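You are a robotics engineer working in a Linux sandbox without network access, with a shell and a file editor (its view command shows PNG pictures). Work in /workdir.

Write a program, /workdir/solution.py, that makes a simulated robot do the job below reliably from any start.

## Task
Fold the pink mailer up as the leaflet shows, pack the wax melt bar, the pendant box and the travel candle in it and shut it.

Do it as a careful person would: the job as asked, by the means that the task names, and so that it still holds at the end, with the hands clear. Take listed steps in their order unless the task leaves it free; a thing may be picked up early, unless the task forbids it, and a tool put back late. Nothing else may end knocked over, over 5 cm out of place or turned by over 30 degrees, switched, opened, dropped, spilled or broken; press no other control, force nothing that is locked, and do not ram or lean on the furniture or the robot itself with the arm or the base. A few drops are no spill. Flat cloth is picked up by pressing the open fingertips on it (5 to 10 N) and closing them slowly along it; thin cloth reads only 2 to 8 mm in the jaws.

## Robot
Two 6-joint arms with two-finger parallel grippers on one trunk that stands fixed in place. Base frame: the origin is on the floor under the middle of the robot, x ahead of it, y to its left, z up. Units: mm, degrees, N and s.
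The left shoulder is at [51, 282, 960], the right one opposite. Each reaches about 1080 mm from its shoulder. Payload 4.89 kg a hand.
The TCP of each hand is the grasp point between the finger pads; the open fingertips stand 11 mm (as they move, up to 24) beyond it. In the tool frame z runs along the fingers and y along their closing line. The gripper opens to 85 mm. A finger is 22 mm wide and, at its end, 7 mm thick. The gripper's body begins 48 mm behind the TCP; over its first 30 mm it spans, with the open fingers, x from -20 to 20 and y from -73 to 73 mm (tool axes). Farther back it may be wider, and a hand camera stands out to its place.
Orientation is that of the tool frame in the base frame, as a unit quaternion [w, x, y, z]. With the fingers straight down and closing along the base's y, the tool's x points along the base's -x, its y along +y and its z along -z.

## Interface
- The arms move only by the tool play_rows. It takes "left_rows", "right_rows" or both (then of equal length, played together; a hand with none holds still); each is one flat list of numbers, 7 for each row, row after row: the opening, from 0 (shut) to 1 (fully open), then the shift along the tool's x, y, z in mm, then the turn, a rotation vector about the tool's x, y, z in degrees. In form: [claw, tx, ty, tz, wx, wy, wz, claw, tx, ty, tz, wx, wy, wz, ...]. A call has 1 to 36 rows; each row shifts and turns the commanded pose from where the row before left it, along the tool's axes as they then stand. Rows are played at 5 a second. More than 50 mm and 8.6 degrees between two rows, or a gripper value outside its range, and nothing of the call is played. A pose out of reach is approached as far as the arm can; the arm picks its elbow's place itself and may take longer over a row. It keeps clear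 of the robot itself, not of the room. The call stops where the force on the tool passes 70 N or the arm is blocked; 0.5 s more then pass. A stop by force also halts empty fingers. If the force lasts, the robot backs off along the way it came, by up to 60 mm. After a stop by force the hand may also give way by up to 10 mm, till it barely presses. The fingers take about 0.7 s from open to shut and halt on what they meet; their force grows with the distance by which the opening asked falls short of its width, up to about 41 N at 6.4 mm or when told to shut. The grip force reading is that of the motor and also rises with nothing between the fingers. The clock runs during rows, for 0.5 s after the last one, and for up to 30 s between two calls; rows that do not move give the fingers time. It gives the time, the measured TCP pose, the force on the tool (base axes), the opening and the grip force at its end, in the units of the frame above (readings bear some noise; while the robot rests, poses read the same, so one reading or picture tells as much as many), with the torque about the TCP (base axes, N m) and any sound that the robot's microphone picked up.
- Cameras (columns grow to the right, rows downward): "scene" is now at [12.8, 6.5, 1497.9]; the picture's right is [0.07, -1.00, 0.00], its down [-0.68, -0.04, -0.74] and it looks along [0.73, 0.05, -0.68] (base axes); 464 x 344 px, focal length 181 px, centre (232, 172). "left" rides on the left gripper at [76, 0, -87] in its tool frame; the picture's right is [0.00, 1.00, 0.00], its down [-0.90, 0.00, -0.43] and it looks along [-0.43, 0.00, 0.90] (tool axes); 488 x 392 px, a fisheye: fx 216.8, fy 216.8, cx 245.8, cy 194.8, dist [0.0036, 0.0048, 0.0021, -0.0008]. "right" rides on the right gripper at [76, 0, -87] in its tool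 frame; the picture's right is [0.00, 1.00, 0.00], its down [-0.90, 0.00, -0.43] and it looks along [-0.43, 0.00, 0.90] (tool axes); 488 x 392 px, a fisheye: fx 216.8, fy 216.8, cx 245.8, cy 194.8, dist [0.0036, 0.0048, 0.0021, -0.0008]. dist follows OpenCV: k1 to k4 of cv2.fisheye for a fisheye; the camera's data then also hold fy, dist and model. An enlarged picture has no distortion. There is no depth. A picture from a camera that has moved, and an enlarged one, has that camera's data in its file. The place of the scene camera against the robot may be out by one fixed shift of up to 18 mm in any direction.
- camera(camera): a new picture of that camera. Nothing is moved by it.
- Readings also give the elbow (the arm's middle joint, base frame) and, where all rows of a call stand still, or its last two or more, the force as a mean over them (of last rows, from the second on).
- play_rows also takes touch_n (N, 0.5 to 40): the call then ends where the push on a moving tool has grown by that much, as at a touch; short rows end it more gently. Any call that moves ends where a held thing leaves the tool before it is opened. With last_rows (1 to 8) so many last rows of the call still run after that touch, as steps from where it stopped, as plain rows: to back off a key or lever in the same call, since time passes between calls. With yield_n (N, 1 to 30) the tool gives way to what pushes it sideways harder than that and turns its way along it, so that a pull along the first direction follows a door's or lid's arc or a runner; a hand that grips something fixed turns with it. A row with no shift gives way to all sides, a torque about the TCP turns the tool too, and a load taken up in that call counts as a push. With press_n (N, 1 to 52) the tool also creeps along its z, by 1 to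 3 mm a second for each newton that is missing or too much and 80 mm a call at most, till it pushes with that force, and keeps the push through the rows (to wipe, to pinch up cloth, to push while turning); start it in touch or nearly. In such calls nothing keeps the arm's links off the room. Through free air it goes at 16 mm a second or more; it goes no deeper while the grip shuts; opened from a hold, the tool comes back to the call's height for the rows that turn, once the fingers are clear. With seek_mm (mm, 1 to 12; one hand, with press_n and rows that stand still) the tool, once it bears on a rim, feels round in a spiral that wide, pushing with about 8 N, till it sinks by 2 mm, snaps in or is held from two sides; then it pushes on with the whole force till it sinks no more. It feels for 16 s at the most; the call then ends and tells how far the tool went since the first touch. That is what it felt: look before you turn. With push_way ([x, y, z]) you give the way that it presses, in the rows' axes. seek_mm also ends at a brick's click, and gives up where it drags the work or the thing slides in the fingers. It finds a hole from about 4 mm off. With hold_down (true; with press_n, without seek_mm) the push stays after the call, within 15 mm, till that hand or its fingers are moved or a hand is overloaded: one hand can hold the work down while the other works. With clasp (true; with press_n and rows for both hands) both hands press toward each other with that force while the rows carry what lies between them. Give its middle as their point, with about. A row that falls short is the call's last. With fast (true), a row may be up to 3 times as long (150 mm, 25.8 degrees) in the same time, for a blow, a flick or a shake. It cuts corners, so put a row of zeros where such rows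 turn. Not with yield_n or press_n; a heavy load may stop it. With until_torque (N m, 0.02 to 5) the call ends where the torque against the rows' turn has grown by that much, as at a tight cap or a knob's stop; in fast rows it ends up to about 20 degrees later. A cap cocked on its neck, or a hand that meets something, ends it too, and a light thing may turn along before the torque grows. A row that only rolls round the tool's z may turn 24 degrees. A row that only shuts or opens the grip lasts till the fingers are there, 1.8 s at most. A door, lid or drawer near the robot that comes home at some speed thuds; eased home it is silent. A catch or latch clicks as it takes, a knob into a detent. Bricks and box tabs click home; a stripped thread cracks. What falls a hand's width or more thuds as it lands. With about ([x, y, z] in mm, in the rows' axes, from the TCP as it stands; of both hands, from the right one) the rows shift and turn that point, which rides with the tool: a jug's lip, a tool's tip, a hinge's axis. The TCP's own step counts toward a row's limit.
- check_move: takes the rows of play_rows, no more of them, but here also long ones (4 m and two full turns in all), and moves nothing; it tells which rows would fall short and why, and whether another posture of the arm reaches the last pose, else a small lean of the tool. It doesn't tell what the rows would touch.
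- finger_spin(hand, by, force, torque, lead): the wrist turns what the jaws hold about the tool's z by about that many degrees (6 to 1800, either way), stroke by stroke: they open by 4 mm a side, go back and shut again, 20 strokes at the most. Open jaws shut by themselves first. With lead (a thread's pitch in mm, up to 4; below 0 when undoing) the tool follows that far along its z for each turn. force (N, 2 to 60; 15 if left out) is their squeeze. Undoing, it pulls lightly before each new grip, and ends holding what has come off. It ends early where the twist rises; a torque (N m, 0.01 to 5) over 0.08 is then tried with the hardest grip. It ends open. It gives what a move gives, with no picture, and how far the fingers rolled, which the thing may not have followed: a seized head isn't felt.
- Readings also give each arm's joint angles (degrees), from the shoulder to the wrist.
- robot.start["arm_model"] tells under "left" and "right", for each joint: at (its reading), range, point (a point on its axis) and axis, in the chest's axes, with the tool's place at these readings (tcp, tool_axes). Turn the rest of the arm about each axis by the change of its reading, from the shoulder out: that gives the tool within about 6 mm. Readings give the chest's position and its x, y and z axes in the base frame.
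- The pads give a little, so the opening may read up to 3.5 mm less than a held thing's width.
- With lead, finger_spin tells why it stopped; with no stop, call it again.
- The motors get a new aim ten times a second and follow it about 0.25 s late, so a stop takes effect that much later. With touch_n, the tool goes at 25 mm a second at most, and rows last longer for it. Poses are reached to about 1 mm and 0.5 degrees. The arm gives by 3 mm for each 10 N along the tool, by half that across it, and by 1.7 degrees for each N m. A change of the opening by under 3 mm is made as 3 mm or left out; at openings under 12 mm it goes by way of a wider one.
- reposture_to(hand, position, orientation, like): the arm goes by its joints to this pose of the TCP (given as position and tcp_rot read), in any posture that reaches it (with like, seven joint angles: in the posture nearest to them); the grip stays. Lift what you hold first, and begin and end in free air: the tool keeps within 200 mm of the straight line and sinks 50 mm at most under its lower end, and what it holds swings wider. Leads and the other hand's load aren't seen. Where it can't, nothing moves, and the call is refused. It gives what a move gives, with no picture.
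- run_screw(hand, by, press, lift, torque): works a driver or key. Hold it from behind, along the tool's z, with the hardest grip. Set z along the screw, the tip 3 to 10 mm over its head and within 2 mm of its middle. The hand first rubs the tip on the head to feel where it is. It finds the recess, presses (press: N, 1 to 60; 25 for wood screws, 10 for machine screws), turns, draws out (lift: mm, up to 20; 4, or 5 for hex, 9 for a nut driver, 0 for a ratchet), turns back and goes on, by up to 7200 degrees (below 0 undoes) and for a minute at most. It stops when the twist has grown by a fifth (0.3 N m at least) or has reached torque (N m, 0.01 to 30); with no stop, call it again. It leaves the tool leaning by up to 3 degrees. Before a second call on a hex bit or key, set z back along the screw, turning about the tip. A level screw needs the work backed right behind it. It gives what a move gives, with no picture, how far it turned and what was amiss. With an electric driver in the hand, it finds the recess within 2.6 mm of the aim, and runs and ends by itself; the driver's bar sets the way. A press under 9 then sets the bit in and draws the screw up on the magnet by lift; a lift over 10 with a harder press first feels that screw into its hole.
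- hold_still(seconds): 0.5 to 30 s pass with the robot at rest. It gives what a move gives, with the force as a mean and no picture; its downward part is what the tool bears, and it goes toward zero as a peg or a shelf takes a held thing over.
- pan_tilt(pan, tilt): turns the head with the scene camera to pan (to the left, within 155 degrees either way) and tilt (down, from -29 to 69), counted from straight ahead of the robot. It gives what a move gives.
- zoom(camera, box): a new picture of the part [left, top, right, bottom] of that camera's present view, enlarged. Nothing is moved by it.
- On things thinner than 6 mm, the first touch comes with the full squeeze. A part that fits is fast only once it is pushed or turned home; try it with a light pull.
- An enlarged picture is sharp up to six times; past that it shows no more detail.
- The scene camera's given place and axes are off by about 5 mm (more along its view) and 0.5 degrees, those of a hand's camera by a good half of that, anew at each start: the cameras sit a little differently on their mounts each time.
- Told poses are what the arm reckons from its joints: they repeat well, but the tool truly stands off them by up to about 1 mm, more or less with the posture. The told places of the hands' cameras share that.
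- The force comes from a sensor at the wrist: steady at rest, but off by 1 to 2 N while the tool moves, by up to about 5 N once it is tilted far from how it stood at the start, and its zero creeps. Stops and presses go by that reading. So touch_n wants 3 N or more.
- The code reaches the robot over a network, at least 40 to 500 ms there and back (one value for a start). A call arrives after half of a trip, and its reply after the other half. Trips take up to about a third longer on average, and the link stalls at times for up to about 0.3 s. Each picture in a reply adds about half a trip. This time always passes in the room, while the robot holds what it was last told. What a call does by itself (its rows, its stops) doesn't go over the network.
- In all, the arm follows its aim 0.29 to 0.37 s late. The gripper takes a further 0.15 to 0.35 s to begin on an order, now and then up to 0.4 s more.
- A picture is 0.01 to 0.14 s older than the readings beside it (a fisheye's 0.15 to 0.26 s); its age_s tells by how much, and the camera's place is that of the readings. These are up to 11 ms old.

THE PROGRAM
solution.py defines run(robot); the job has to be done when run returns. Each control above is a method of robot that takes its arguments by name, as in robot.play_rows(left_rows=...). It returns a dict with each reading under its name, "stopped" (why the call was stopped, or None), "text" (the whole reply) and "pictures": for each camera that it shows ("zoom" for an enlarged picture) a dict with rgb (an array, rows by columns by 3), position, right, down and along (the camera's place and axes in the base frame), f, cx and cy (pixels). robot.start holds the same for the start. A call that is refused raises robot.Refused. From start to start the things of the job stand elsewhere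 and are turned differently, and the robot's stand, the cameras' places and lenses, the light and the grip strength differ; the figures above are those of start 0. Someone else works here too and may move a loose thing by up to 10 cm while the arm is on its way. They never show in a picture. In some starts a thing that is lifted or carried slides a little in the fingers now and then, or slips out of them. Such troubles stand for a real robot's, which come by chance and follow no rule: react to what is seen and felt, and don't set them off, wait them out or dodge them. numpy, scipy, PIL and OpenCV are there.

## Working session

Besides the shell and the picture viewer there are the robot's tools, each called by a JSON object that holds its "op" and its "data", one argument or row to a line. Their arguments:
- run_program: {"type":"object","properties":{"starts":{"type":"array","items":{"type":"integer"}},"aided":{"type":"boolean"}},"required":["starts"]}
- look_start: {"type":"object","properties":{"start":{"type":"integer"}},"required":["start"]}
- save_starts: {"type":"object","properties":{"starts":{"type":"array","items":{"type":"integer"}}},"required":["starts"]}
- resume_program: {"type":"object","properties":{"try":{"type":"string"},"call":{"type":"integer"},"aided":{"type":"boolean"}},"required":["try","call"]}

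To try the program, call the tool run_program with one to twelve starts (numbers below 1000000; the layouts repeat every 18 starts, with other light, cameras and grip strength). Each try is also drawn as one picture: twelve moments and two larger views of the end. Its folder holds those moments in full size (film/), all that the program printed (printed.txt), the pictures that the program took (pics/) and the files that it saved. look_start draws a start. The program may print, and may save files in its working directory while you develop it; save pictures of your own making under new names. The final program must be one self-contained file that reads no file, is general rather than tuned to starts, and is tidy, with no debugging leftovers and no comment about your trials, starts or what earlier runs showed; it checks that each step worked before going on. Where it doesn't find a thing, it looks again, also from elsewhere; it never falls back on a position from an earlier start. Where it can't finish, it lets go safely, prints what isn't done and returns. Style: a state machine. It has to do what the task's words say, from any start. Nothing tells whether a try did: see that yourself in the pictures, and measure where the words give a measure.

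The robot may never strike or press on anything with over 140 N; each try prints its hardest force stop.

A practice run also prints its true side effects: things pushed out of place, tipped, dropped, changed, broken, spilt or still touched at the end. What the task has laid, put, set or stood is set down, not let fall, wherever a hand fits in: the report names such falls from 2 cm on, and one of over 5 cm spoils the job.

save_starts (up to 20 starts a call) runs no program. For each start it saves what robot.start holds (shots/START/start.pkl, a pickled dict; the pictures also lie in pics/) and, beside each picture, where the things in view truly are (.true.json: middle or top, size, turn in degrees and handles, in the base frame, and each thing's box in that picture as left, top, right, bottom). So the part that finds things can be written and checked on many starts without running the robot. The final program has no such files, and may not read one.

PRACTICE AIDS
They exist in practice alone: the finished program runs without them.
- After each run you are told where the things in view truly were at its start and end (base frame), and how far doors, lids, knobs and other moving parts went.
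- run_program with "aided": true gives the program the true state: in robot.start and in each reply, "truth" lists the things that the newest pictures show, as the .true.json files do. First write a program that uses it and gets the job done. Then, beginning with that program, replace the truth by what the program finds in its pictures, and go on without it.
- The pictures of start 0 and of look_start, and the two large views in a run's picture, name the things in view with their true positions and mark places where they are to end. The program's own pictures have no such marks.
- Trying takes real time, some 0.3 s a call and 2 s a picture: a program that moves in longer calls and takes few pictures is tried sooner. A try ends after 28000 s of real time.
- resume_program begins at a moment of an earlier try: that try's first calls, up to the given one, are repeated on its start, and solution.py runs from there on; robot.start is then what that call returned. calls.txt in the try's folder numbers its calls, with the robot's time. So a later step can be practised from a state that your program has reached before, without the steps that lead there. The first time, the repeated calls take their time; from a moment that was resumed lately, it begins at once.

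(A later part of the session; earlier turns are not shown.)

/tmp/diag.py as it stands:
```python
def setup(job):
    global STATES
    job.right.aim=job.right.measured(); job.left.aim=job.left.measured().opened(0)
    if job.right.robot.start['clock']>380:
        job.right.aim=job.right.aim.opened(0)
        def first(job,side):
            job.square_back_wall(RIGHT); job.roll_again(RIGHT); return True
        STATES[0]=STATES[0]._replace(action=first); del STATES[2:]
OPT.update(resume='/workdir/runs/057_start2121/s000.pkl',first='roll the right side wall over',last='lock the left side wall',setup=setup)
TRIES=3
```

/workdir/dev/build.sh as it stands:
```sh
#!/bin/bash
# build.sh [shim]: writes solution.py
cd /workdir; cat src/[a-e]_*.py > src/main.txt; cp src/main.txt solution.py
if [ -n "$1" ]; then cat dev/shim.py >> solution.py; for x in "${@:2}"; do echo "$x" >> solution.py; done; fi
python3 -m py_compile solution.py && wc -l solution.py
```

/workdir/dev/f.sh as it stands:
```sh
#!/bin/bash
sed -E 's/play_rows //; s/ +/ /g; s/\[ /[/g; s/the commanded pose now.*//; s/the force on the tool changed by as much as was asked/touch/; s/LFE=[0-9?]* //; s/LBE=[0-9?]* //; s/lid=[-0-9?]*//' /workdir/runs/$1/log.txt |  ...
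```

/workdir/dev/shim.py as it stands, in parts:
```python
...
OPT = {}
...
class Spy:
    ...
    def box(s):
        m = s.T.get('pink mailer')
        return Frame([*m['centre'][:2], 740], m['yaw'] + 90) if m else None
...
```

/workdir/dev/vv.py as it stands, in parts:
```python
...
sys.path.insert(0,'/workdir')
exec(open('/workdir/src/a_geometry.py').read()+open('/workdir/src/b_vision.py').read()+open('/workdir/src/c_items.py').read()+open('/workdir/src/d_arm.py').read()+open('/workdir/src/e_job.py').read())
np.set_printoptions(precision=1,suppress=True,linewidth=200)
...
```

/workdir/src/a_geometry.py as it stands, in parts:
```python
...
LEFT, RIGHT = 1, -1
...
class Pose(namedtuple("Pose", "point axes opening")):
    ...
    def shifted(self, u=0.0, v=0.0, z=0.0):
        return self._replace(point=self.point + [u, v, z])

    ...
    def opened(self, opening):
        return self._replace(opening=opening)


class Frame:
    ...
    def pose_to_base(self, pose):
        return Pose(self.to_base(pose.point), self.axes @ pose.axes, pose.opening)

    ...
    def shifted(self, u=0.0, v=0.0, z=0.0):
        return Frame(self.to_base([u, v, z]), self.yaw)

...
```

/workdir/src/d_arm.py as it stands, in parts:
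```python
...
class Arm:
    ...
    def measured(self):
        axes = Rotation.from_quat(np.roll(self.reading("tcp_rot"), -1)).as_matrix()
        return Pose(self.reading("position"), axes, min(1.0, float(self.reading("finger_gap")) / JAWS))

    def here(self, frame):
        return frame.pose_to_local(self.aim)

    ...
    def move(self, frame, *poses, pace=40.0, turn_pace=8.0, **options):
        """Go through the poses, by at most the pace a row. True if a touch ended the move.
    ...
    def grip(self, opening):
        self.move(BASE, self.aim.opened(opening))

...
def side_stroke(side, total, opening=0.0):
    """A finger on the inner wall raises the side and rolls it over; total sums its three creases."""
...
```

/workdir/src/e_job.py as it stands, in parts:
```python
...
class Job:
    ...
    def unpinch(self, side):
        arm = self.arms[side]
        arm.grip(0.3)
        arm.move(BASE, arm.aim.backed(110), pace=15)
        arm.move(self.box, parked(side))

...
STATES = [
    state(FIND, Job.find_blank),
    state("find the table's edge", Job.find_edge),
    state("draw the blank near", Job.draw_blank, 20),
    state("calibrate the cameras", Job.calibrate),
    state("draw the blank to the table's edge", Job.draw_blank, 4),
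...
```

```bash
cd /workdir && dev/f.sh 060_start2121; echo; dev/f.sh 061_start2121
```

```text
 1 403s r 14r tips[91.4 -145.7 41.7] F[0.4 1.4 2.5] gap 0.0 grip 30 | RFE=89? RBE=91 F=89 B=84 RO=52 RT=51 RI=63 
 2 405s r 5r tips[81.9 -75.7 42.8] F[-0.7 1.2 1.7] gap 0.0 grip 30 | RFE=89? RBE=91 F=89 B=84 RO=52 RT=51 RI=63 
 3 409s r 13r tips[66. -76.1 50.1] F[0.2 1.2 1.9] gap 0.0 grip 30 touch_n=5 | RFE=89? RBE=91 F=89 B=87 RO=52 RT=51 RI=63 
 4 411s r 4r tips[80.5 -75.7 42.4] F[-1.2 1.5 2.2] gap 0.0 grip 30 | RFE=89? RBE=91 F=89 B=87 RO=52 RT=51 RI=63 
 5 414s r 12r tips[-10.1 -200.2 200.2] F[0. 0.8 0.5] gap 0.0 grip 29 | RFE=89 RBE=91? F=89 B=87 RO=52? RT=51? RI=63? 
 6 418s r 14r tips[10. -105. 230.2] F[0. 0.4 -0.1] gap 0.0 grip 29 | RFE=89 RBE=91? F=89 B=87 RO=52? RT=51? RI=63? 
 7 418s camera | RFE=89 RBE=91? F=89 B=87 RO=52? RT=51? RI=63? 
 fold ('outer', -1) 50 score 0.25
 8 423s r 13r tips[-20.4 -186. 108.9] F[1.2 0.8 1.3] gap 51.3 grip 0 | RFE=89 RBE=91? F=89 B=87 RO=52 RT=51? RI=63 
 9 426s r 10r tips[-4.6 -113.1 57.5] F[1.4 -0.1 1. ] gap 51.3 grip 0 | RFE=89 RBE=91 F=89 B=87 RO=52 RT=51? RI=63 
 10 432s r 27r tips[-4.3 -75.6 38.1] F[0.2 1.2 0.7] gap 51.5 grip 1 | RFE=89 RBE=89 F=89 B=87 RO=85 RT=51? RI=79 
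== lock the right side wall (after call 10)
 11 435s r 7r tips[-4.2 -81.9 21.3] F[0.2 0.2 0. ] gap 28.3 grip 1 | RFE=90 RBE=90 F=89 B=87 RO=89 RT=51? RI=88 
 12 437s r 7r tips[-4.2 -90.2 21.8] F[1.1 -1.2 -0.4] gap 9.2 grip 38 | RFE=90 RBE=90 F=89 B=86 RO=90 RT=51? RI=111 
 13 440s r 2r tips[-4.1 -90.5 22.6] F[1.1 -1.3 -1.5] gap 9.2 grip 37 | RFE=90 RBE=90 F=89 B=86 RO=90 RT=51? RI=111 
 14 442s r 1r tips[-4.2 -89. 23.3] F[0.2 1.6 0.9] gap 25.3 grip 1 | RFE=89 RBE=90 F=89 B=86 RO=89 RT=51? RI=98 
 15 444s r 5r tips[-0. -90.7 92.3] F[0.2 0.4 -0.2] gap 25.3 grip 0 | RFE=89 RBE=88 F=89 B=86 RO=52 RT=51? RI=65 
 16 446s r 4r tips[0. -90.5 76. ] F[0.5 0.8 0.2] gap 0.0 grip 30 | RFE=89 RBE=88 F=89 B=86 RO=52 RT=51? RI=65 
 17 448s r 6r tips[1.5 -89.1 69.4] F[-5. -1.5 20. ] gap 0.0 grip 28 press_n=22 | RFE=89 RBE=90 F=89 B=86 RO=52 RT=51? RI=67 
 18 450s r 3r tips[1. -90.1 100.1] F[0.8 0.6 -0.6] gap 0.0 grip 30 | RFE=89 RBE=92 F=89 B=86 RO=52 RT=51? RI=66 
 SHORT [-0.5 -0.8 -4.3]
 19 454s r 14r tips[91.4 -146.2 42.5] F[-0.4 1. 2.1] gap 0.0 grip 30 | RFE=89? RBE=92 F=89 B=86 RO=52 RT=51? RI=66 
 20 456s r 5r tips[82.4 -75.9 42.8] F[-0.8 0.7 1.7] gap 0.0 grip 30 | RFE=89 RBE=92 F=89 B=86 RO=52 RT=51? RI=66 
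 21 460s r 13r tips[64.1 -76.2 49.5] F[-0.7 0.6 2.3] gap 0.0 grip 29 touch_n=5 | RFE=89 RBE=92 F=89 B=89 RO=52 RT=51? RI=66 
 22 462s r 4r tips[81.1 -76.6 42.8] F[-0.3 1.1 2. ] gap 0.0 grip 30 | RFE=89 RBE=92 F=89 B=89 RO=52 RT=51? RI=66 
 23 465s r 12r tips[-9.6 -200.5 200.8] F[0.4 0.1 0.4] gap 0.0 grip 30 | RFE=89 RBE=92? F=89 B=89 RO=52? RT=51? RI=66? 
 24 469s r 14r tips[9.8 -106.1 229.9] F[-0.5 1.1 0.2] gap 0.0 grip 30 | RFE=89 RBE=92? F=89 B=89 RO=52? RT=51? RI=66? 
 25 469s camera | RFE=89 RBE=92? F=89 B=89 RO=52? RT=51? RI=66? 
 fold ('outer', -1) 50 score 0.23
 26 473s r 13r tips[-19.4 -186.3 109.2] F[1.9 0.7 0.9] gap 51.3 grip 0 | RFE=89 RBE=92? F=89 B=89 RO=51 RT=51? RI=66 
 27 476s r 10r tips[-4.4 -113.4 57.8] F[2.1 -0.4 1.3] gap 51.3 grip 0 | RFE=89 RBE=92 F=89 B=89 RO=51 RT=51? RI=66 
 28 483s r 27r tips[-3.7 -75.5 37.8] F[0.6 1. 1. ] gap 51.3 grip 0 | RFE=89 RBE=89 F=89 B=89 RO=85 RT=51? RI=83 
=> lock the right side wall: False 483s real 320 RFE=89 RBE=89 F=89 B=89 RO=85 RT=51? RI=83  box [622. 188.] 0 z742 t1 err [1.7 0.1 1.4] 0.0
== lock the right side wall (after call 28)
 29 485s r 7r tips[-3.5 -81.9 20.9] F[-0.1 1.5 -0.2] gap 27.1 grip 0 | RFE=89 RBE=89 F=89 B=89 RO=89 RT=51? RI=90 
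 30 488s r 7r tips[-4. -90.1 22. ] F[0. 1.4 -2.6] gap 9.2 grip 38 | RFE=90 RBE=90 F=89 B=88 RO=90 RT=51? RI=111 
 31 489s r 2r tips[-4. -90.2 22. ] F[0. 1.3 -2.5] gap 9.2 grip 37 | RFE=90 RBE=90 F=89 B=88 RO=90 RT=51? RI=111 
 32 491s r 1r tips[-3.8 -89.6 23.4] F[0.3 1.2 0.1] gap 26.0 grip 0 | RFE=89 RBE=90 F=89 B=88 RO=89 RT=51? RI=100 
 33 493s r 5r tips[0.6 -89.8 92.2] F[0.2 0.7 -0.6] gap 26.0 grip 0 | RFE=89 RBE=89 F=89 B=88 RO=52 RT=51? RI=65 
 34 495s r 4r tips[-0.2 -89.8 76.2] F[0.6 0.3 0. ] gap 0.0 grip 30 | RFE=89 RBE=89 F=89 B=88 RO=52 RT=51? RI=65 
 35 497s r 6r tips[1.3 -89.4 69.2] F[-7.4 -1. 21. ] gap 0.0 grip 28 press_n=22 | RFE=89 RBE=89 F=89 B=88 RO=51 RT=51? RI=67 
 36 499s r 3r tips[1.5 -90. 100.3] F[0.8 0.6 -0.7] gap 0.0 grip 29 | RFE=89 RBE=90 F=89 B=88 RO=51 RT=51? RI=66 
 37 503s r 14r tips[91.7 -146.7 43. ] F[-0.4 1. 2.1] gap 0.0 grip 30 | RFE=89? RBE=90 F=89 B=88 RO=51 RT=51? RI=66 
 38 505s r 5r tips[81.1 -76.4 42.6] F[-0.7 1.1 2.1] gap 0.0 grip 30 | RFE=89 RBE=90 F=89 B=88 RO=51 RT=51? RI=66 
 39 508s r 13r tips[64.6 -76.6 49.2] F[0.1 0.9 1.6] gap 0.0 grip 30 touch_n=5 | RFE=89 RBE=90 F=89 B=89 RO=51 RT=51? RI=66 
 40 510s r 4r tips[81.2 -76. 42.4] F[-1.1 1.3 2.6] gap 0.0 grip 30 | RFE=89 RBE=90 F=89 B=89 RO=51 RT=51? RI=66 
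 41 514s r 12r tips[-10.1 -200. 200.2] F[0.5 0.5 0.3] gap 0.0 grip 30 | RFE=89 RBE=90? F=89 B=89 RO=51? RT=51? RI=66? 
 42 518s r 14r tips[9.5 -106.5 230.2] F[0.1 0.5 0.3] gap 0.0 grip 30 | RFE=89 RBE=90? F=89 B=89 RO=51? RT=51? RI=66? 
 43 518s camera | RFE=89 RBE=90? F=89 B=89 RO=51? RT=51? RI=66? 
 fold ('outer', -1) 48 score 0.23
 44 522s r 13r tips[-19.8 -189.5 104.8] F[1.8 0.9 0.2] gap 51.3 grip 0 | RFE=89 RBE=90? F=89 B=89 RO=51 RT=51? RI=66 
 45 525s r 9r tips[-4.2 -114.7 56.9] F[1.5 1. 1.1] gap 51.3 grip 0 | RFE=89 RBE=90 F=89 B=89 RO=51 RT=51? RI=66 
 46 532s r 27r tips[-3.5 -75.3 38. ] F[1.1 1.4 0.1] gap 51.5 grip 0 | RFE=89 RBE=89 F=89 B=88 RO=85 RT=51? RI=81 
=> lock the right side wall: False 532s real 493 RFE=89 RBE=89 F=89 B=88 RO=85 RT=51? RI=81  box [622. 188.] 0 z742 t1 err [1.7 0.2 1.4] 0.0
== lock the right side wall (after call 46)
 47 535s r 7r tips[-3.6 -81.6 21.5] F[0.7 0.8 -0.4] gap 28.1 grip 1 | RFE=89 RBE=89 F=89 B=88 RO=88 RT=51? RI=90 
 48 538s r 7r tips[-4. -89.6 22.2] F[1.2 -0.9 -1. ] gap 9.2 grip 38 | RFE=90 RBE=90 F=89 B=88 RO=90 RT=51? RI=111 
 49 540s r 2r tips[-4.2 -89.9 22.4] F[1.3 0.1 -1.1] gap 9.2 grip 38 | RFE=90 RBE=90 F=89 B=88 RO=90 RT=51? RI=112 
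 50 542s r 1r tips[-4.4 -89.7 23.1] F[0.4 1.4 -0.4] gap 26.0 grip 1 | RFE=89 RBE=89 F=89 B=88 RO=89 RT=51? RI=99 
 51 544s r 5r tips[0.1 -90.1 92.5] F[0.7 1.5 -0.3] gap 26.0 grip 0 | RFE=89 RBE=89 F=89 B=88 RO=52 RT=51? RI=66 
 52 546s r 4r tips[-0.1 -89.8 76.5] F[0.7 0.8 0.1] gap 0.0 grip 30 | RFE=89 RBE=89 F=89 B=88 RO=52 RT=51? RI=66 
 53 548s r 6r tips[1.3 -89.2 69.2] F[-5.5 -2.5 20.7] gap 0.0 grip 28 press_n=22 | RFE=90 RBE=90 F=89 B=88 RO=51 RT=51? RI=67 
 54 550s r 3r tips[1.1 -90.1 100.4] F[-0.4 1. 0.5] gap 0.0 grip 30 | RFE=90 RBE=91 F=89 B=88 RO=51 RT=51? RI=67 
 55 554s r 14r tips[91.3 -146.4 42.5] F[-0.6 0.7 1.6] gap 0.0 grip 30 | RFE=90? RBE=91 F=89 B=88 RO=51 RT=51? RI=67 
 56 556s r 5r tips[81.8 -76. 43.1] F[-0.7 1. 2.1] gap 0.0 grip 30 | RFE=90 RBE=91 F=89 B=88 RO=51 RT=51? RI=67 
 57 560s r 13r tips[65.6 -76.5 49. ] F[-0.8 1. 1.9] gap 0.0 grip 30 touch_n=5 | RFE=90 RBE=91 F=89 B=88 RO=51 RT=51? RI=67 
 58 562s r 4r tips[81.5 -76.2 42.1] F[-1.2 0.8 2.5] gap 0.0 grip 30 | RFE=90 RBE=91 F=89 B=88 RO=51 RT=51? RI=67 
 59 565s r 12r tips[-10. -200.4 200.2] F[0.2 0.6 0.6] gap 0.0 grip 29 | RFE=90 RBE=91? F=89 B=88 RO=51? RT=51? RI=67? 
 60 569s r 14r tips[10.5 -106.1 229.8] F[-0.7 0.9 0.1] gap 0.0 grip 30 | RFE=90 RBE=91? F=89 B=88 RO=51? RT=51? RI=67? 
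 61 569s camera | RFE=90 RBE=91? F=89 B=88 RO=51? RT=51? RI=67? 
 fold ('outer', -1) 50 score 0.23
 62 574s r 13r tips[-19.5 -186. 109. ] F[1.9 0.8 0.9] gap 50.8 grip 0 | RFE=90 RBE=91? F=89 B=88 RO=51 RT=51? RI=67 
 63 577s r 10r tips[-3.8 -113.4 57.5] F[1.9 -0.1 0.5] gap 50.8 grip 0 | RFE=90 RBE=91 F=89 B=88 RO=51 RT=51? RI=67 
 64 583s r 27r tips[-4.1 -75.6 37.6] F[-0.1 1.3 -0.1] gap 51.3 grip 0 | RFE=89 RBE=89 F=89 B=88 RO=85 RT=51? RI=81 
=> lock the right side wall: False 583s real 691 RFE=89 RBE=89 F=89 B=88 RO=85 RT=51? RI=81  box [622. 188.] 0 z742 t1 err [1.7 0.4 1.4] 0.0
 65 585s l 1r tips[-55.4 48.7 37.2] F[-0.4 1.4 -0.9] gap 20.0 grip 0 | RFE=89 RBE=89 F=84 B=88 RO=85 RT=51? RI=80 
 66 588s l 9r tips[-55.8 86.7 118.5] F[-0.1 1.4 -1.5] gap 20.0 grip 0 | RFE=89 RBE=89 F=83 B=88 RO=85 RT=51? RI=79 
 67 589s r 1r tips[-4.8 -75.9 41.9] F[0.2 0.5 0.5] gap 69.2 grip 0 | RFE=88 RBE=89 F=77 B=88 RO=85 RT=51? RI=72 
 68 592s r 9r tips[-20. -82.7 129.9] F[0.5 1. -0.5] gap 69.2 grip 1 | RFE=75 RBE=89 F=58 B=88 RO=66 RT=51? RI=64 
RFE=75 RBE=89 F=58 B=88 RO=66 RT=51? RI=64  melt[374. -401. 12.]-85t0 box[289. -404. 12.]88t0 candle[204. -406. 12.]-82t0

 1 403s r 14r tips[90.8 -146.8 41.9] F[0.1 1.5 1.7] gap 0.0 grip 30 | RFE=90 F=89 B=84 RO=90 RT=69 RI=109 
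 2 405s r 5r tips[81.6 -76. 42.6] F[-0.2 1.5 1.7] gap 0.0 grip 30 | RFE=90 F=89 B=84 RO=90 RT=69 RI=109 
 3 409s r 13r tips[65. -76.6 49.1] F[0.5 0.9 1.9] gap 0.0 grip 29 touch_n=5 | RFE=90 F=89 B=88 RO=90 RT=69 RI=109 
 4 411s r 4r tips[81.4 -75.8 42.4] F[-0.5 1.2 2. ] gap 0.0 grip 29 | RFE=90 F=89 B=88 RO=90 RT=69 RI=109 
 5 414s r 12r tips[-8.9 -201.7 199.4] F[0.1 0.7 -0.2] gap 0.0 grip 30 | RFE=89 F=89 B=88 RO=90? RT=49 RI=65 
 6 418s r 14r tips[9. -105.3 229.8] F[-0.1 1.1 -0.3] gap 0.0 grip 30 | RFE=89 F=89 B=88 RO=90? RT=49? RI=65 
 7 418s camera | RFE=89 F=89 B=88 RO=90? RT=49? RI=65? 
 fold ('outer', -1) 48 score 0.25
 8 423s r 13r tips[-20.4 -188.6 105.9] F[1.5 0. 0.9] gap 51.3 grip 0 | RFE=89 F=89 B=88 RO=52 RT=49? RI=65 
 9 426s r 9r tips[-5.2 -114.6 56.4] F[1.9 0.2 0.9] gap 51.3 grip 0 | RFE=89 F=89 B=88 RO=52 RT=49? RI=65 
 10 432s r 27r tips[-3.1 -75. 38.4] F[0.7 0.7 1.3] gap 51.3 grip 0 | RFE=89 F=89 B=88 RO=85 RT=49? RI=79 
== lock the right side wall (after call 10)
 11 434s r 7r tips[-4.1 -82. 21.2] F[0.3 0.4 -0.2] gap 27.6 grip 1 | RFE=90 F=89 B=88 RO=89 RT=49? RI=90 
 12 437s r 7r tips[-4.2 -90. 21.3] F[1.5 -1.8 0.4] gap 9.2 grip 38 | RFE=90 F=89 B=87 RO=90 RT=49? RI=110 
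 13 438s r 2r tips[-4.2 -90.2 22.3] F[0.6 -1.6 -1.1] gap 9.2 grip 38 | RFE=90 F=89 B=87 RO=90 RT=49? RI=111 
 14 440s r 1r tips[-4.3 -88.9 24.1] F[0.4 1.7 -0.1] gap 25.3 grip 0 | RFE=89 F=89 B=86 RO=89 RT=49? RI=99 
 15 442s r 5r tips[-0.2 -90.4 92.3] F[0.3 0.9 -0.7] gap 25.3 grip 0 | RFE=89 F=89 B=87 RO=52 RT=49? RI=65 
 16 444s r 4r tips[-0.5 -90.3 77. ] F[0.3 1.1 0.4] gap 0.0 grip 29 | RFE=89 F=89 B=87 RO=52 RT=49? RI=65 
 17 446s r 6r tips[1.8 -89.2 69.1] F[-5.2 0.3 20.5] gap 0.0 grip 28 press_n=22 | RFE=89 F=89 B=87 RO=52 RT=49? RI=67 
 18 448s r 3r tips[1.7 -90. 100.5] F[0.4 0.4 -0.2] gap 0.0 grip 30 | RFE=89 F=89 B=87 RO=52 RT=49? RI=66 
 19 452s r 14r tips[91.4 -145.6 42.4] F[0. 1.4 2. ] gap 0.0 grip 30 | RFE=89 F=89 B=87 RO=52 RT=49? RI=66 
 20 454s r 5r tips[80.8 -75.8 41.7] F[-0.1 0.2 2. ] gap 0.0 grip 29 | RFE=89 F=89 B=87 RO=52 RT=49? RI=66 
 21 458s r 13r tips[64.9 -75.9 48.5] F[-0.3 1. 2.3] gap 0.0 grip 29 touch_n=5 | RFE=89 F=89 B=88 RO=52 RT=49? RI=66 
 22 459s r 4r tips[81. -75.3 43.7] F[-1.3 0.8 2.1] gap 0.0 grip 29 | RFE=89 F=89 B=88 RO=52 RT=49? RI=66 
 23 463s r 12r tips[-10.4 -201.6 199.6] F[0.1 0.3 0.9] gap 0.0 grip 30 | RFE=89 F=89 B=88 RO=52? RT=49? RI=65 
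 24 467s r 14r tips[8.9 -105.6 230. ] F[-0.4 0.4 0.2] gap 0.0 grip 30 | RFE=89 F=89 B=88 RO=52? RT=49? RI=65? 
 25 467s camera | RFE=89 F=89 B=88 RO=52? RT=49? RI=65? 
 fold ('outer', -1) 50 score 0.25
 26 471s r 13r tips[-19.8 -185.8 109.4] F[2. 0.9 1.1] gap 51.3 grip 0 | RFE=89 F=89 B=88 RO=51 RT=49? RI=65 
 27 474s r 10r tips[-4. -113.2 57.8] F[1.1 -0.2 1. ] gap 51.3 grip 0 | RFE=89 F=89 B=88 RO=51 RT=49? RI=65 
 28 481s r 27r tips[-4.1 -75.1 37.8] F[0.2 2. 1.3] gap 51.5 grip 1 | RFE=89 F=89 B=88 RO=85 RT=49? RI=81 
=> lock the right side wall: False 481s real 291 RFE=89 F=89 B=88 RO=85 RT=49? RI=81  box [622. 188.] 0 z742 t1 err [1.7 0.2 1.4] 0.0
== lock the right side wall (after call 28)
 29 483s r 7r tips[-3.8 -81.7 21.1] F[0.5 1. 1. ] gap 28.1 grip 0 | RFE=89 F=89 B=88 RO=89 RT=49? RI=90 
 30 486s r 7r tips[-3.7 -90. 22.4] F[0. 0.3 -3.4] gap 9.2 grip 38 | RFE=90 F=89 B=88 RO=90 RT=49? RI=111 
 31 487s r 2r tips[-3.9 -90. 21.6] F[0.3 0.5 -2. ] gap 9.2 grip 38 | RFE=90 F=89 B=88 RO=90 RT=49? RI=111 
 32 489s r 1r tips[-3.9 -89.9 23.2] F[0.2 1.1 1.3] gap 26.0 grip 0 | RFE=89 F=89 B=88 RO=89 RT=49? RI=100 
 33 491s r 5r tips[-0.4 -90. 92.5] F[0.1 1. -0.5] gap 26.0 grip 0 | RFE=89 F=89 B=88 RO=52 RT=49? RI=65 
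 34 493s r 4r tips[0. -90.5 76.1] F[0.6 0.9 0. ] gap 0.0 grip 29 | RFE=89 F=89 B=88 RO=52 RT=49? RI=65 
 35 495s r 6r tips[1.8 -89.2 69.2] F[-7.9 -3.6 20.7] gap 0.0 grip 28 press_n=22 | RFE=90 F=89 B=88 RO=51 RT=49? RI=67 
 36 497s r 3r tips[1. -90.6 100.1] F[0.4 1. -0.4] gap 0.0 grip 30 | RFE=90 F=89 B=88 RO=51 RT=49? RI=66 
 SHORT [-0.9 -1.4 -4.1]
 37 500s r 14r tips[92.1 -145.8 43.1] F[0.3 1.6 1.7] gap 0.0 grip 30 | RFE=90 F=89 B=88 RO=51 RT=49? RI=66 
 38 503s r 5r tips[81.7 -76.3 43.3] F[-0.7 0.6 2.1] gap 0.0 grip 30 | RFE=90 F=89 B=88 RO=51 RT=49? RI=66 
 39 506s r 13r tips[65.5 -76. 49.2] F[-0.8 1. 2. ] gap 0.0 grip 30 touch_n=5 | RFE=90 F=89 B=88 RO=51 RT=49? RI=66 
 40 508s r 4r tips[81.8 -75.4 42.5] F[-0.7 1.2 1.8] gap 0.0 grip 29 | RFE=90 F=89 B=88 RO=51 RT=49? RI=66 
 41 512s r 12r tips[-9.5 -200.3 200.6] F[0.8 0.4 0.1] gap 0.0 grip 30 | RFE=90 F=89 B=88 RO=51? RT=49? RI=66 
 42 516s r 14r tips[9.6 -106.3 229.6] F[0.1 0.3 0. ] gap 0.0 grip 29 | RFE=90 F=89 B=88 RO=51? RT=49? RI=66? 
 43 516s camera | RFE=90 F=89 B=88 RO=51? RT=49? RI=66? 
 fold ('outer', -1) 48 score 0.25
 44 520s r 13r tips[-19.8 -189.3 105.8] F[0.8 0.8 1. ] gap 51.3 grip 0 | RFE=90 F=89 B=88 RO=51 RT=49? RI=66 
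 45 523s r 10r tips[-4. -115.1 56.8] F[1.4 0.2 0.4] gap 51.3 grip 0 | RFE=90 F=89 B=88 RO=51 RT=49? RI=66 
 46 530s r 27r tips[-3.7 -75.2 37.8] F[0.4 0.9 0.9] gap 51.3 grip 0 | RFE=89 F=89 B=88 RO=85 RT=49? RI=80 
=> lock the right side wall: False 530s real 480 RFE=89 F=89 B=88 RO=85 RT=49? RI=80  box [622. 188.] 0 z742 t1 err [1.7 0.4 1.4] 0.0
== lock the right side wall (after call 46)
 47 532s r 7r tips[-3.5 -81.8 21.3] F[0.9 1.2 -0.7] gap 27.6 grip 1 | RFE=90 F=89 B=88 RO=89 RT=49? RI=90 
 48 534s r 7r tips[-4. -89.5 21.9] F[1.7 -1.4 -2.7] gap 9.2 grip 38 | RFE=90 F=89 B=88 RO=90 RT=49? RI=111 
 49 536s r 2r tips[-3.9 -89.7 22.2] F[1.4 -0.6 -2.7] gap 9.2 grip 38 | RFE=90 F=89 B=88 RO=90 RT=49? RI=111 
 50 538s r 1r tips[-3.9 -90.2 23.5] F[0.5 1.4 0.9] gap 26.0 grip 1 | RFE=89 F=89 B=88 RO=89 RT=49? RI=99 
 51 540s r 5r tips[-0.6 -90.3 92.3] F[0.6 0.7 -0.3] gap 26.0 grip 0 | RFE=89 F=89 B=88 RO=52 RT=49? RI=65 
 52 542s r 4r tips[0.2 -90.3 76.1] F[0.2 0.3 0.4] gap 0.0 grip 30 | RFE=89 F=89 B=88 RO=52 RT=49? RI=65 
 53 544s r 6r tips[1.8 -89.3 69.5] F[-5.1 -1.1 20.8] gap 0.0 grip 28 press_n=22 | RFE=89 F=89 B=88 RO=51 RT=49? RI=67 
 54 546s r 3r tips[1.9 -89.9 100.6] F[0.5 1. -0.2] gap 0.0 grip 30 | RFE=89 F=89 B=88 RO=51 RT=49? RI=66 
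 55 549s r 14r tips[91.4 -146.2 42.6] F[-0.6 1.4 2. ] gap 0.0 grip 30 | RFE=89 F=89 B=88 RO=51 RT=49? RI=66 
 56 551s r 5r tips[81.5 -75.9 41.7] F[-0.7 1.7 2.2] gap 0.0 grip 30 | RFE=89 F=89 B=88 RO=51 RT=49? RI=66 
 57 555s r 13r tips[64.3 -75.2 50.4] F[0. 1.2 2. ] gap 0.0 grip 29 touch_n=5 | RFE=89 F=89 B=89 RO=51 RT=49? RI=66 
 58 557s r 4r tips[81.4 -75.8 42.8] F[-0.9 0.8 1.9] gap 0.0 grip 29 | RFE=89 F=89 B=89 RO=51 RT=49? RI=66 
 59 561s r 12r tips[-10.6 -199.6 200.5] F[0.6 0.3 0.9] gap 0.0 grip 30 | RFE=89 F=89 B=89 RO=51? RT=49? RI=66 
 60 564s r 14r tips[9.3 -105.6 229.3] F[-0.2 0.6 0.6] gap 0.0 grip 29 | RFE=89 F=89 B=89 RO=51? RT=49? RI=66? 
 61 564s camera | RFE=89 F=89 B=89 RO=51? RT=49? RI=66? 
 fold ('outer', -1) 48 score 0.25
 62 569s r 13r tips[-20.3 -189.4 105.7] F[1.5 0.6 0.3] gap 51.3 grip 0 | RFE=89 F=89 B=89 RO=51 RT=49? RI=66 
 63 572s r 10r tips[-4. -115.3 56.9] F[1.5 0.2 0.3] gap 51.3 grip 0 | RFE=89 F=89 B=89 RO=51 RT=49? RI=66 
 64 578s r 27r tips[-4.2 -74.8 37.8] F[0.6 1.2 0.7] gap 51.3 grip 0 | RFE=89 F=89 B=89 RO=85 RT=49? RI=80 
=> lock the right side wall: False 578s real 695 RFE=89 F=89 B=89 RO=85 RT=49? RI=80  box [622. 188.] 0 z742 t1 err [1.7 0.5 1.4] 0.0
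 65 580s l 1r tips[-55.4 48.7 37.3] F[-0.2 1.7 -0.6] gap 20.0 grip 0 | RFE=89 F=84 B=88 RO=85 RT=49? RI=79 
 66 583s l 9r tips[-55.7 86.7 117.9] F[-0.3 1.4 -0.9] gap 20.0 grip 0 | RFE=88 F=82 B=88 RO=85 RT=49? RI=78 
 67 585s r 1r tips[-4.8 -75.2 41.8] F[0.7 0.7 0.8] gap 68.3 grip 0 | RFE=88 F=77 B=88 RO=85 RT=49? RI=72 
 68 588s r 9r tips[-20.4 -81.9 130.2] F[0.2 0.8 0.3] gap 68.3 grip 0 | RFE=81 F=52 B=88 RO=52 RT=49? RI=61 
RFE=81 F=52 B=88 RO=52 RT=49? RI=61  melt[370. -413. 12.]-84t0 box[285. -418. 12.]89t0 candle[200. -421. 12.]-81t0
```

```bash
cd /workdir; python3 - <<'EOF'
p='src/e_job.py'; s=open(p).read()
s=s.replace('''                break
        arm.grip(0.3)
        over_wall''','''                break
        # Loaded downward, the hand takes the tabs into their slots as its grip slackens.
        arm.move(box, arm.here(box).shifted(z=-4), pace=2)
        arm.grip(0.3)
        over_wall''')
open(p,'w').write(s)
EOF
sed -i 's/TRIES=3/TRIES=1/' /tmp/diag.py; dev/build.sh shim "$(cat /tmp/diag.py)"
```

```text
1536 solution.py
```

{"op": "resume_program", "data": {
  "try": "057_start2121",
  "call": 125,
  "aided": true
}}

```text
start 2121: the program ran to its end; ended at 492 s after 33 calls; force stops 0; side effects: none; picture: runs/062_start2121/film.png
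truly, at the start (base frame, mm): pink mailer middle [773.0, 167.0, 741.0], turned -83.0 degrees; wax melt bar middle [973.0, -240.0, 752.0], turned -87.0 degrees; pink mailer inside top [777.0, 168.0, 743.0], turned -83.0 degrees; pendant box middle [888.0, -240.0, 752.0], turned -94.0 degrees; travel candle middle [803.0, -239.0, 752.0], turned -84.0 degrees; pink mailer left front ear middle [674.0, 271.0, 741.0], turned to -0.0 degrees (shut 90.0, open 0.0); pink mailer front wall middle [686.0, 157.0, 741.0], turned to 0.0 degrees (shut 90.0, open 0.0); pink mailer left outer wall middle [758.0, 294.0, 741.0], turned to -0.0 degrees (shut 90.0, open 0.0); pink mailer left wall top middle [754.0, 331.0, 741.0], turned to 0.0 degrees (shut 90.0, open 0.0); pink mailer left inner wall middle [750.0, 368.0, 741.0], turned to 0.0 degrees (shut 90.0, open 0.0); pink mailer right front ear middle [700.0, 44.0, 741.0], turned to -0.0 degrees (shut 90.0, open 0.0); pink mailer left back ear middle [846.0, 291.0, 741.0], turned to 0.0 degrees (shut 90.0, open 0.0); pink mailer back wall middle [861.0, 178.0, 741.0], turned to -0.0 degrees (shut 90.0, open 0.0); pink mailer right outer wall middle [788.0, 41.0, 741.0], turned to -0.0 degrees (shut 90.0, open 0.0); pink mailer right wall top middle [792.0, 4.0, 741.0], turned to 0.0 degrees (shut 90.0, open 0.0); pink mailer right back ear middle [872.0, 64.0, 741.0], turned to 0.0 degrees (shut 90.0, open 0.0)
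truly, at the end (base frame, mm): pink mailer middle [624.0, 192.0, 741.0], turned -92.0 degrees; pink mailer inside top [628.0, 192.0, 743.0], turned -92.0 degrees; pendant box middle [888.0, -240.0, 752.0], turned -94.0 degrees; travel candle middle [803.0, -239.0, 752.0], turned -84.0 degrees; pink mailer right inner wall middle [620.0, 89.0, 813.0], turned to 60.7 degrees (shut 90.0, open 0.0); pink mailer right lid wing middle [689.0, 82.0, 860.0], turned to 0.0 degrees (shut 90.0, open 0.0); pink mailer left front ear middle [572.0, 284.0, 782.0], turned to 91.5 degrees (shut 90.0, open 0.0); pink mailer right front ear middle [565.0, 101.0, 782.0], turned to 81.1 degrees (shut 90.0, open 0.0); pink mailer right back ear middle [651.0, 101.0, 775.0], turned to 89.0 degrees (shut 90.0, open 0.0); pink mailer right outer wall middle [619.0, 78.0, 768.0], turned to 51.6 degrees (shut 90.0, open 0.0); pink mailer lid middle [693.0, 189.0, 860.0], turned to -12.5 degrees (shut 90.0, open 0.0); pink mailer left lid wing middle [697.0, 296.0, 860.0], turned to 0.0 degrees (shut 90.0, open 0.0); pink mailer left back ear middle [659.0, 279.0, 775.0], turned to 93.5 degrees (shut 90.0, open 0.0); pink mailer front wall middle [549.0, 195.0, 768.0], turned to 51.9 degrees (shut 90.0, open 0.0); pink mailer tuck flap middle [714.0, 189.0, 940.0], turned to 0.0 degrees (shut 90.0, open 0.0); pink mailer left outer wall middle [629.0, 320.0, 742.0], turned to 0.3 degrees (shut 90.0, open 0.0)
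truly, parts that move: pink mailer left front ear turns from 90 (shut) to 0 (open) degrees: -0 at the start, -0 to 91.6 on the way, 91.5 at the end; pink mailer front wall turns from 90 (shut) to 0 (open) degrees: 0 at the start, 0 to 89.4 on the way, 51.9 at the end; pink mailer left outer wall turns from 90 (shut) to 0 (open) degrees: -0 at the start, -0 to 0.3 on the way, 0.3 at the end; pink mailer left wall top turns from 90 (shut) to 0 (open) degrees: 0 at the start, 0 to 0.3 on the way, 0.3 at the end; pink mailer left inner wall turns from 90 (shut) to 0 (open) degrees: 0 at the start, 0 to 0.2 on the way, 0.2 at the end; pink mailer right front ear turns from 90 (shut) to 0 (open) degrees: -0 at the start, -0 to 90 on the way, 81.1 at the end; pink mailer left back ear turns from 90 (shut) to 0 (open) degrees: 0 at the start, 0 to 93.5 on the way, 93.5 at the end; pink mailer back wall turns from 90 (shut) to 0 (open) degrees: -0 at the start, -0 to 88.9 on the way, 88.2 at the end
Did not manage to lock the right side wall (try 1).
Not done: lock the right side wall.
```

```bash
cd /workdir && dev/f.sh 062_start2121 | sed -n '11,24p'
```

```text
 10 432s r 27r tips[-4.2 -75.3 38.2] F[0.3 0.3 1.1] gap 51.3 grip 0 | RFE=89 RBE=89 F=89 B=89 RO=85 RT=51? RI=78 
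== lock the right side wall (after call 10)
 11 435s r 7r tips[-3.5 -81.7 21.6] F[0.3 -0.1 -0.3] gap 28.3 grip 0 | RFE=90 RBE=90 F=89 B=89 RO=89 RT=51? RI=88 
 12 437s r 7r tips[-3.8 -90.1 21.8] F[1.4 -1.8 -2.1] gap 9.2 grip 37 | RFE=90 RBE=90 F=89 B=89 RO=90 RT=51? RI=111 
 13 439s r 2r tips[-3.8 -90. 21.8] F[1.6 -2. -2.2] gap 9.2 grip 37 | RFE=90 RBE=90 F=89 B=89 RO=90 RT=51? RI=111 
 14 440s r 2r tips[-3.7 -89.2 20.5] F[0.7 -1.1 3.4] gap 9.2 grip 38 | RFE=90 RBE=90 F=89 B=89 RO=90 RT=51? RI=110 
 15 442s r 1r tips[-3.9 -89.3 21.2] F[0.9 0.9 -0.1] gap 25.3 grip 0 | RFE=90 RBE=90 F=89 B=89 RO=90 RT=51? RI=110 
 16 445s r 5r tips[-0.3 -90.4 90.6] F[0.7 0.6 -0.3] gap 25.3 grip 0 | RFE=90 RBE=90 F=89 B=89 RO=90 RT=51? RI=110 
 17 446s r 4r tips[-0.4 -89.8 76. ] F[0.7 0. -0.1] gap 0.0 grip 30 | RFE=90 RBE=90 F=89 B=89 RO=90 RT=51? RI=110 
 18 449s r 6r tips[1.3 -88.8 71.6] F[-5.6 -1.2 20.9] gap 0.0 grip 30 press_n=22 | RFE=90 RBE=90 F=89 B=89 RO=90 RT=51? RI=109 
 19 450s r 3r tips[0.6 -90. 102.4] F[1.1 0.2 0. ] gap 0.0 grip 30 | RFE=90 RBE=90 F=89 B=89 RO=90 RT=51? RI=109 
 SHORT [-0.9 -1.1 -4.2]
 20 454s r 14r tips[91.5 -144.8 42.5] F[-0.4 1.3 1.7] gap 0.0 grip 30 | RFE=90? RBE=90 F=89 B=89 RO=90 RT=51? RI=109 
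 21 456s r 5r tips[81.7 -76.4 42.4] F[-0.5 0.4 2.7] gap 0.0 grip 30 | RFE=90 RBE=90 F=89 B=89 RO=90 RT=51? RI=109 
```

```bash
cd /workdir; cat > /tmp/diag.py <<'EOF'
def _ang(s):
    S='right' if 'left' not in s.state else 'left'
    o,t,i=(s.T.get(f'{S} {k}',{'now':0})['now'] for k in ('outer wall','wall top','inner wall'))
    a=np.radians(np.cumsum([o,t,i])); L=np.array([67.5,7.3,68.2]); q=''.join('' if f'{S} {k}' in s.now else '?' for k in ('outer wall','wall top','inner wall'))
    return f"B={s.T['back wall']['now']:.0f} O={o:.1f} T={t:.1f} I={i:.1f}{q} tab v={93.5+L@np.cos(a):.2f} z={1.5+L@np.sin(a):.2f}"
Spy.angles=_ang
def setup(job):
    global STATES
    job.right.aim=job.box.pose_to_base(side_stroke(RIGHT,225,0.6)); job.left.aim=job.left.measured().opened(0)
    job.square_back_wall=job.roll_again=job.inspect=job.let_go=lambda *a:None
OPT.update(resume='/workdir/runs/057_start2121/s000.pkl',first='lock the right side wall',last='lock the right side wall',setup=setup)
TRIES=1
EOF
dev/build.sh shim "$(cat /tmp/diag.py)"
```

```text
1538 solution.py
```

{"op": "resume_program", "data": {
  "try": "057_start2121",
  "call": 117,
  "aided": true
}}

```text
start 2121: the program ran to its end; ended at 401 s after 9 calls; force stops 0; side effects: order mailer front is still touched; picture: runs/063_start2121/film.png
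truly, at the start (base frame, mm): pink mailer middle [773.0, 167.0, 741.0], turned -83.0 degrees; wax melt bar middle [973.0, -240.0, 752.0], turned -87.0 degrees; pink mailer inside top [777.0, 168.0, 743.0], turned -83.0 degrees; pendant box middle [888.0, -240.0, 752.0], turned -94.0 degrees; travel candle middle [803.0, -239.0, 752.0], turned -84.0 degrees; pink mailer left front ear middle [674.0, 271.0, 741.0], turned to -0.0 degrees (shut 90.0, open 0.0); pink mailer front wall middle [686.0, 157.0, 741.0], turned to 0.0 degrees (shut 90.0, open 0.0); pink mailer left outer wall middle [758.0, 294.0, 741.0], turned to -0.0 degrees (shut 90.0, open 0.0); pink mailer left wall top middle [754.0, 331.0, 741.0], turned to 0.0 degrees (shut 90.0, open 0.0); pink mailer left inner wall middle [750.0, 368.0, 741.0], turned to 0.0 degrees (shut 90.0, open 0.0); pink mailer right front ear middle [700.0, 44.0, 741.0], turned to -0.0 degrees (shut 90.0, open 0.0); pink mailer left back ear middle [846.0, 291.0, 741.0], turned to 0.0 degrees (shut 90.0, open 0.0); pink mailer back wall middle [861.0, 178.0, 741.0], turned to -0.0 degrees (shut 90.0, open 0.0); pink mailer right outer wall middle [788.0, 41.0, 741.0], turned to -0.0 degrees (shut 90.0, open 0.0); pink mailer right wall top middle [792.0, 4.0, 741.0], turned to 0.0 degrees (shut 90.0, open 0.0); pink mailer right back ear middle [872.0, 64.0, 741.0], turned to 0.0 degrees (shut 90.0, open 0.0)
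truly, at the end (base frame, mm): pink mailer middle [622.0, 188.0, 743.0], turned -90.0 degrees; wax melt bar middle [973.0, -240.0, 752.0], turned -87.0 degrees; pink mailer inside top [626.0, 188.0, 744.0], turned -90.0 degrees; pendant box middle [888.0, -240.0, 752.0], turned -94.0 degrees; travel candle middle [803.0, -239.0, 752.0], turned -84.0 degrees; pink mailer left front ear middle [591.0, 278.0, 776.0], turned to 91.6 degrees (shut 90.0, open 0.0); pink mailer right wall top middle [623.0, 98.0, 811.0], turned to 84.1 degrees (shut 90.0, open 0.0); pink mailer front wall middle [568.0, 188.0, 777.0], turned to 89.3 degrees (shut 90.0, open 0.0); pink mailer right lid wing middle [693.0, 81.0, 860.0], turned to 0.0 degrees (shut 90.0, open 0.0); pink mailer right inner wall middle [622.0, 102.0, 778.0], turned to 95.2 degrees (shut 90.0, open 0.0); pink mailer right outer wall middle [622.0, 95.0, 777.0], turned to 89.6 degrees (shut 90.0, open 0.0); pink mailer left back ear middle [653.0, 277.0, 775.0], turned to 93.5 degrees (shut 90.0, open 0.0); pink mailer right front ear middle [592.0, 98.0, 776.0], turned to 89.5 degrees (shut 90.0, open 0.0); pink mailer left outer wall middle [621.0, 316.0, 742.0], turned to 0.2 degrees (shut 90.0, open 0.0); pink mailer lid middle [693.0, 189.0, 860.0], turned to -12.5 degrees (shut 90.0, open 0.0); pink mailer back wall middle [677.0, 188.0, 776.0], turned to 88.1 degrees (shut 90.0, open 0.0)
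truly, parts that move: pink mailer left front ear turns from 90 (shut) to 0 (open) degrees: -0 at the start, -0 to 91.6 on the way, 91.6 at the end; pink mailer front wall turns from 90 (shut) to 0 (open) degrees: 0 at the start, 0 to 89.6 on the way, 89.3 at the end; pink mailer left outer wall turns from 90 (shut) to 0 (open) degrees: -0 at the start, -0 to 0.2 on the way, 0.2 at the end; pink mailer left wall top turns from 90 (shut) to 0 (open) degrees: 0 at the start, 0 to 0.3 on the way, 0.3 at the end; pink mailer left inner wall turns from 90 (shut) to 0 (open) degrees: 0 at the start, 0 to 0 on the way, 0 at the end; pink mailer right front ear turns from 90 (shut) to 0 (open) degrees: -0 at the start, -0 to 91.4 on the way, 89.5 at the end; pink mailer left back ear turns from 90 (shut) to 0 (open) degrees: 0 at the start, 0 to 93.6 on the way, 93.5 at the end; pink mailer back wall turns from 90 (shut) to 0 (open) degrees: -0 at the start, -0 to 88.1 on the way, 88.1 at the end
The mailer is folded, packed and shut.
```

{"op": "resume_program", "data": {
  "try": "059_start2121",
  "call": 119,
  "aided": true
}}

```text
start 2121: the program ran to its end; ended at 407 s after 9 calls; force stops 0; side effects: order mailer front is still touched; picture: runs/064_start2121/film.png
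truly, at the start (base frame, mm): pink mailer middle [773.0, 167.0, 741.0], turned -83.0 degrees; wax melt bar middle [973.0, -240.0, 752.0], turned -87.0 degrees; pink mailer inside top [777.0, 168.0, 743.0], turned -83.0 degrees; pendant box middle [888.0, -240.0, 752.0], turned -94.0 degrees; travel candle middle [803.0, -239.0, 752.0], turned -84.0 degrees; pink mailer left front ear middle [674.0, 271.0, 741.0], turned to -0.0 degrees (shut 90.0, open 0.0); pink mailer front wall middle [686.0, 157.0, 741.0], turned to 0.0 degrees (shut 90.0, open 0.0); pink mailer left outer wall middle [758.0, 294.0, 741.0], turned to -0.0 degrees (shut 90.0, open 0.0); pink mailer left wall top middle [754.0, 331.0, 741.0], turned to 0.0 degrees (shut 90.0, open 0.0); pink mailer left inner wall middle [750.0, 368.0, 741.0], turned to 0.0 degrees (shut 90.0, open 0.0); pink mailer right front ear middle [700.0, 44.0, 741.0], turned to -0.0 degrees (shut 90.0, open 0.0); pink mailer left back ear middle [846.0, 291.0, 741.0], turned to 0.0 degrees (shut 90.0, open 0.0); pink mailer back wall middle [861.0, 178.0, 741.0], turned to -0.0 degrees (shut 90.0, open 0.0); pink mailer right outer wall middle [788.0, 41.0, 741.0], turned to -0.0 degrees (shut 90.0, open 0.0); pink mailer right wall top middle [792.0, 4.0, 741.0], turned to 0.0 degrees (shut 90.0, open 0.0); pink mailer right back ear middle [872.0, 64.0, 741.0], turned to 0.0 degrees (shut 90.0, open 0.0)
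truly, at the end (base frame, mm): pink mailer middle [622.0, 188.0, 742.0], turned -90.0 degrees; wax melt bar middle [973.0, -240.0, 752.0], turned -87.0 degrees; pink mailer inside top [626.0, 188.0, 744.0], turned -90.0 degrees; pendant box middle [888.0, -240.0, 752.0], turned -94.0 degrees; travel candle middle [803.0, -239.0, 752.0], turned -84.0 degrees; pink mailer left front ear middle [592.0, 278.0, 775.0], turned to 91.6 degrees (shut 90.0, open 0.0); pink mailer right wall top middle [623.0, 98.0, 811.0], turned to 87.6 degrees (shut 90.0, open 0.0); pink mailer front wall middle [568.0, 188.0, 777.0], turned to 89.5 degrees (shut 90.0, open 0.0); pink mailer right lid wing middle [693.0, 81.0, 860.0], turned to 0.0 degrees (shut 90.0, open 0.0); pink mailer right inner wall middle [623.0, 102.0, 777.0], turned to 91.9 degrees (shut 90.0, open 0.0); pink mailer right outer wall middle [623.0, 95.0, 777.0], turned to 89.6 degrees (shut 90.0, open 0.0); pink mailer left back ear middle [654.0, 277.0, 775.0], turned to 93.5 degrees (shut 90.0, open 0.0); pink mailer right front ear middle [592.0, 98.0, 776.0], turned to 89.5 degrees (shut 90.0, open 0.0); pink mailer right back ear middle [654.0, 98.0, 775.0], turned to 89.5 degrees (shut 90.0, open 0.0); pink mailer left outer wall middle [622.0, 316.0, 742.0], turned to 0.3 degrees (shut 90.0, open 0.0); pink mailer lid middle [693.0, 189.0, 860.0], turned to -12.3 degrees (shut 90.0, open 0.0)
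truly, parts that move: pink mailer left front ear turns from 90 (shut) to 0 (open) degrees: -0 at the start, -0 to 91.6 on the way, 91.6 at the end; pink mailer front wall turns from 90 (shut) to 0 (open) degrees: 0 at the start, 0 to 89.8 on the way, 89.5 at the end; pink mailer left outer wall turns from 90 (shut) to 0 (open) degrees: -0 at the start, -0 to 0.3 on the way, 0.3 at the end; pink mailer left wall top turns from 90 (shut) to 0 (open) degrees: 0 at the start, 0 to 0.3 on the way, 0.3 at the end; pink mailer left inner wall turns from 90 (shut) to 0 (open) degrees: 0 at the start, 0 to 0.3 on the way, 0.3 at the end; pink mailer right front ear turns from 90 (shut) to 0 (open) degrees: -0 at the start, -0 to 91.5 on the way, 89.5 at the end; pink mailer left back ear turns from 90 (shut) to 0 (open) degrees: 0 at the start, 0 to 93.6 on the way, 93.5 at the end; pink mailer back wall turns from 90 (shut) to 0 (open) degrees: -0 at the start, -0 to 88.9 on the way, 87.3 at the end
The mailer is folded, packed and shut.
```

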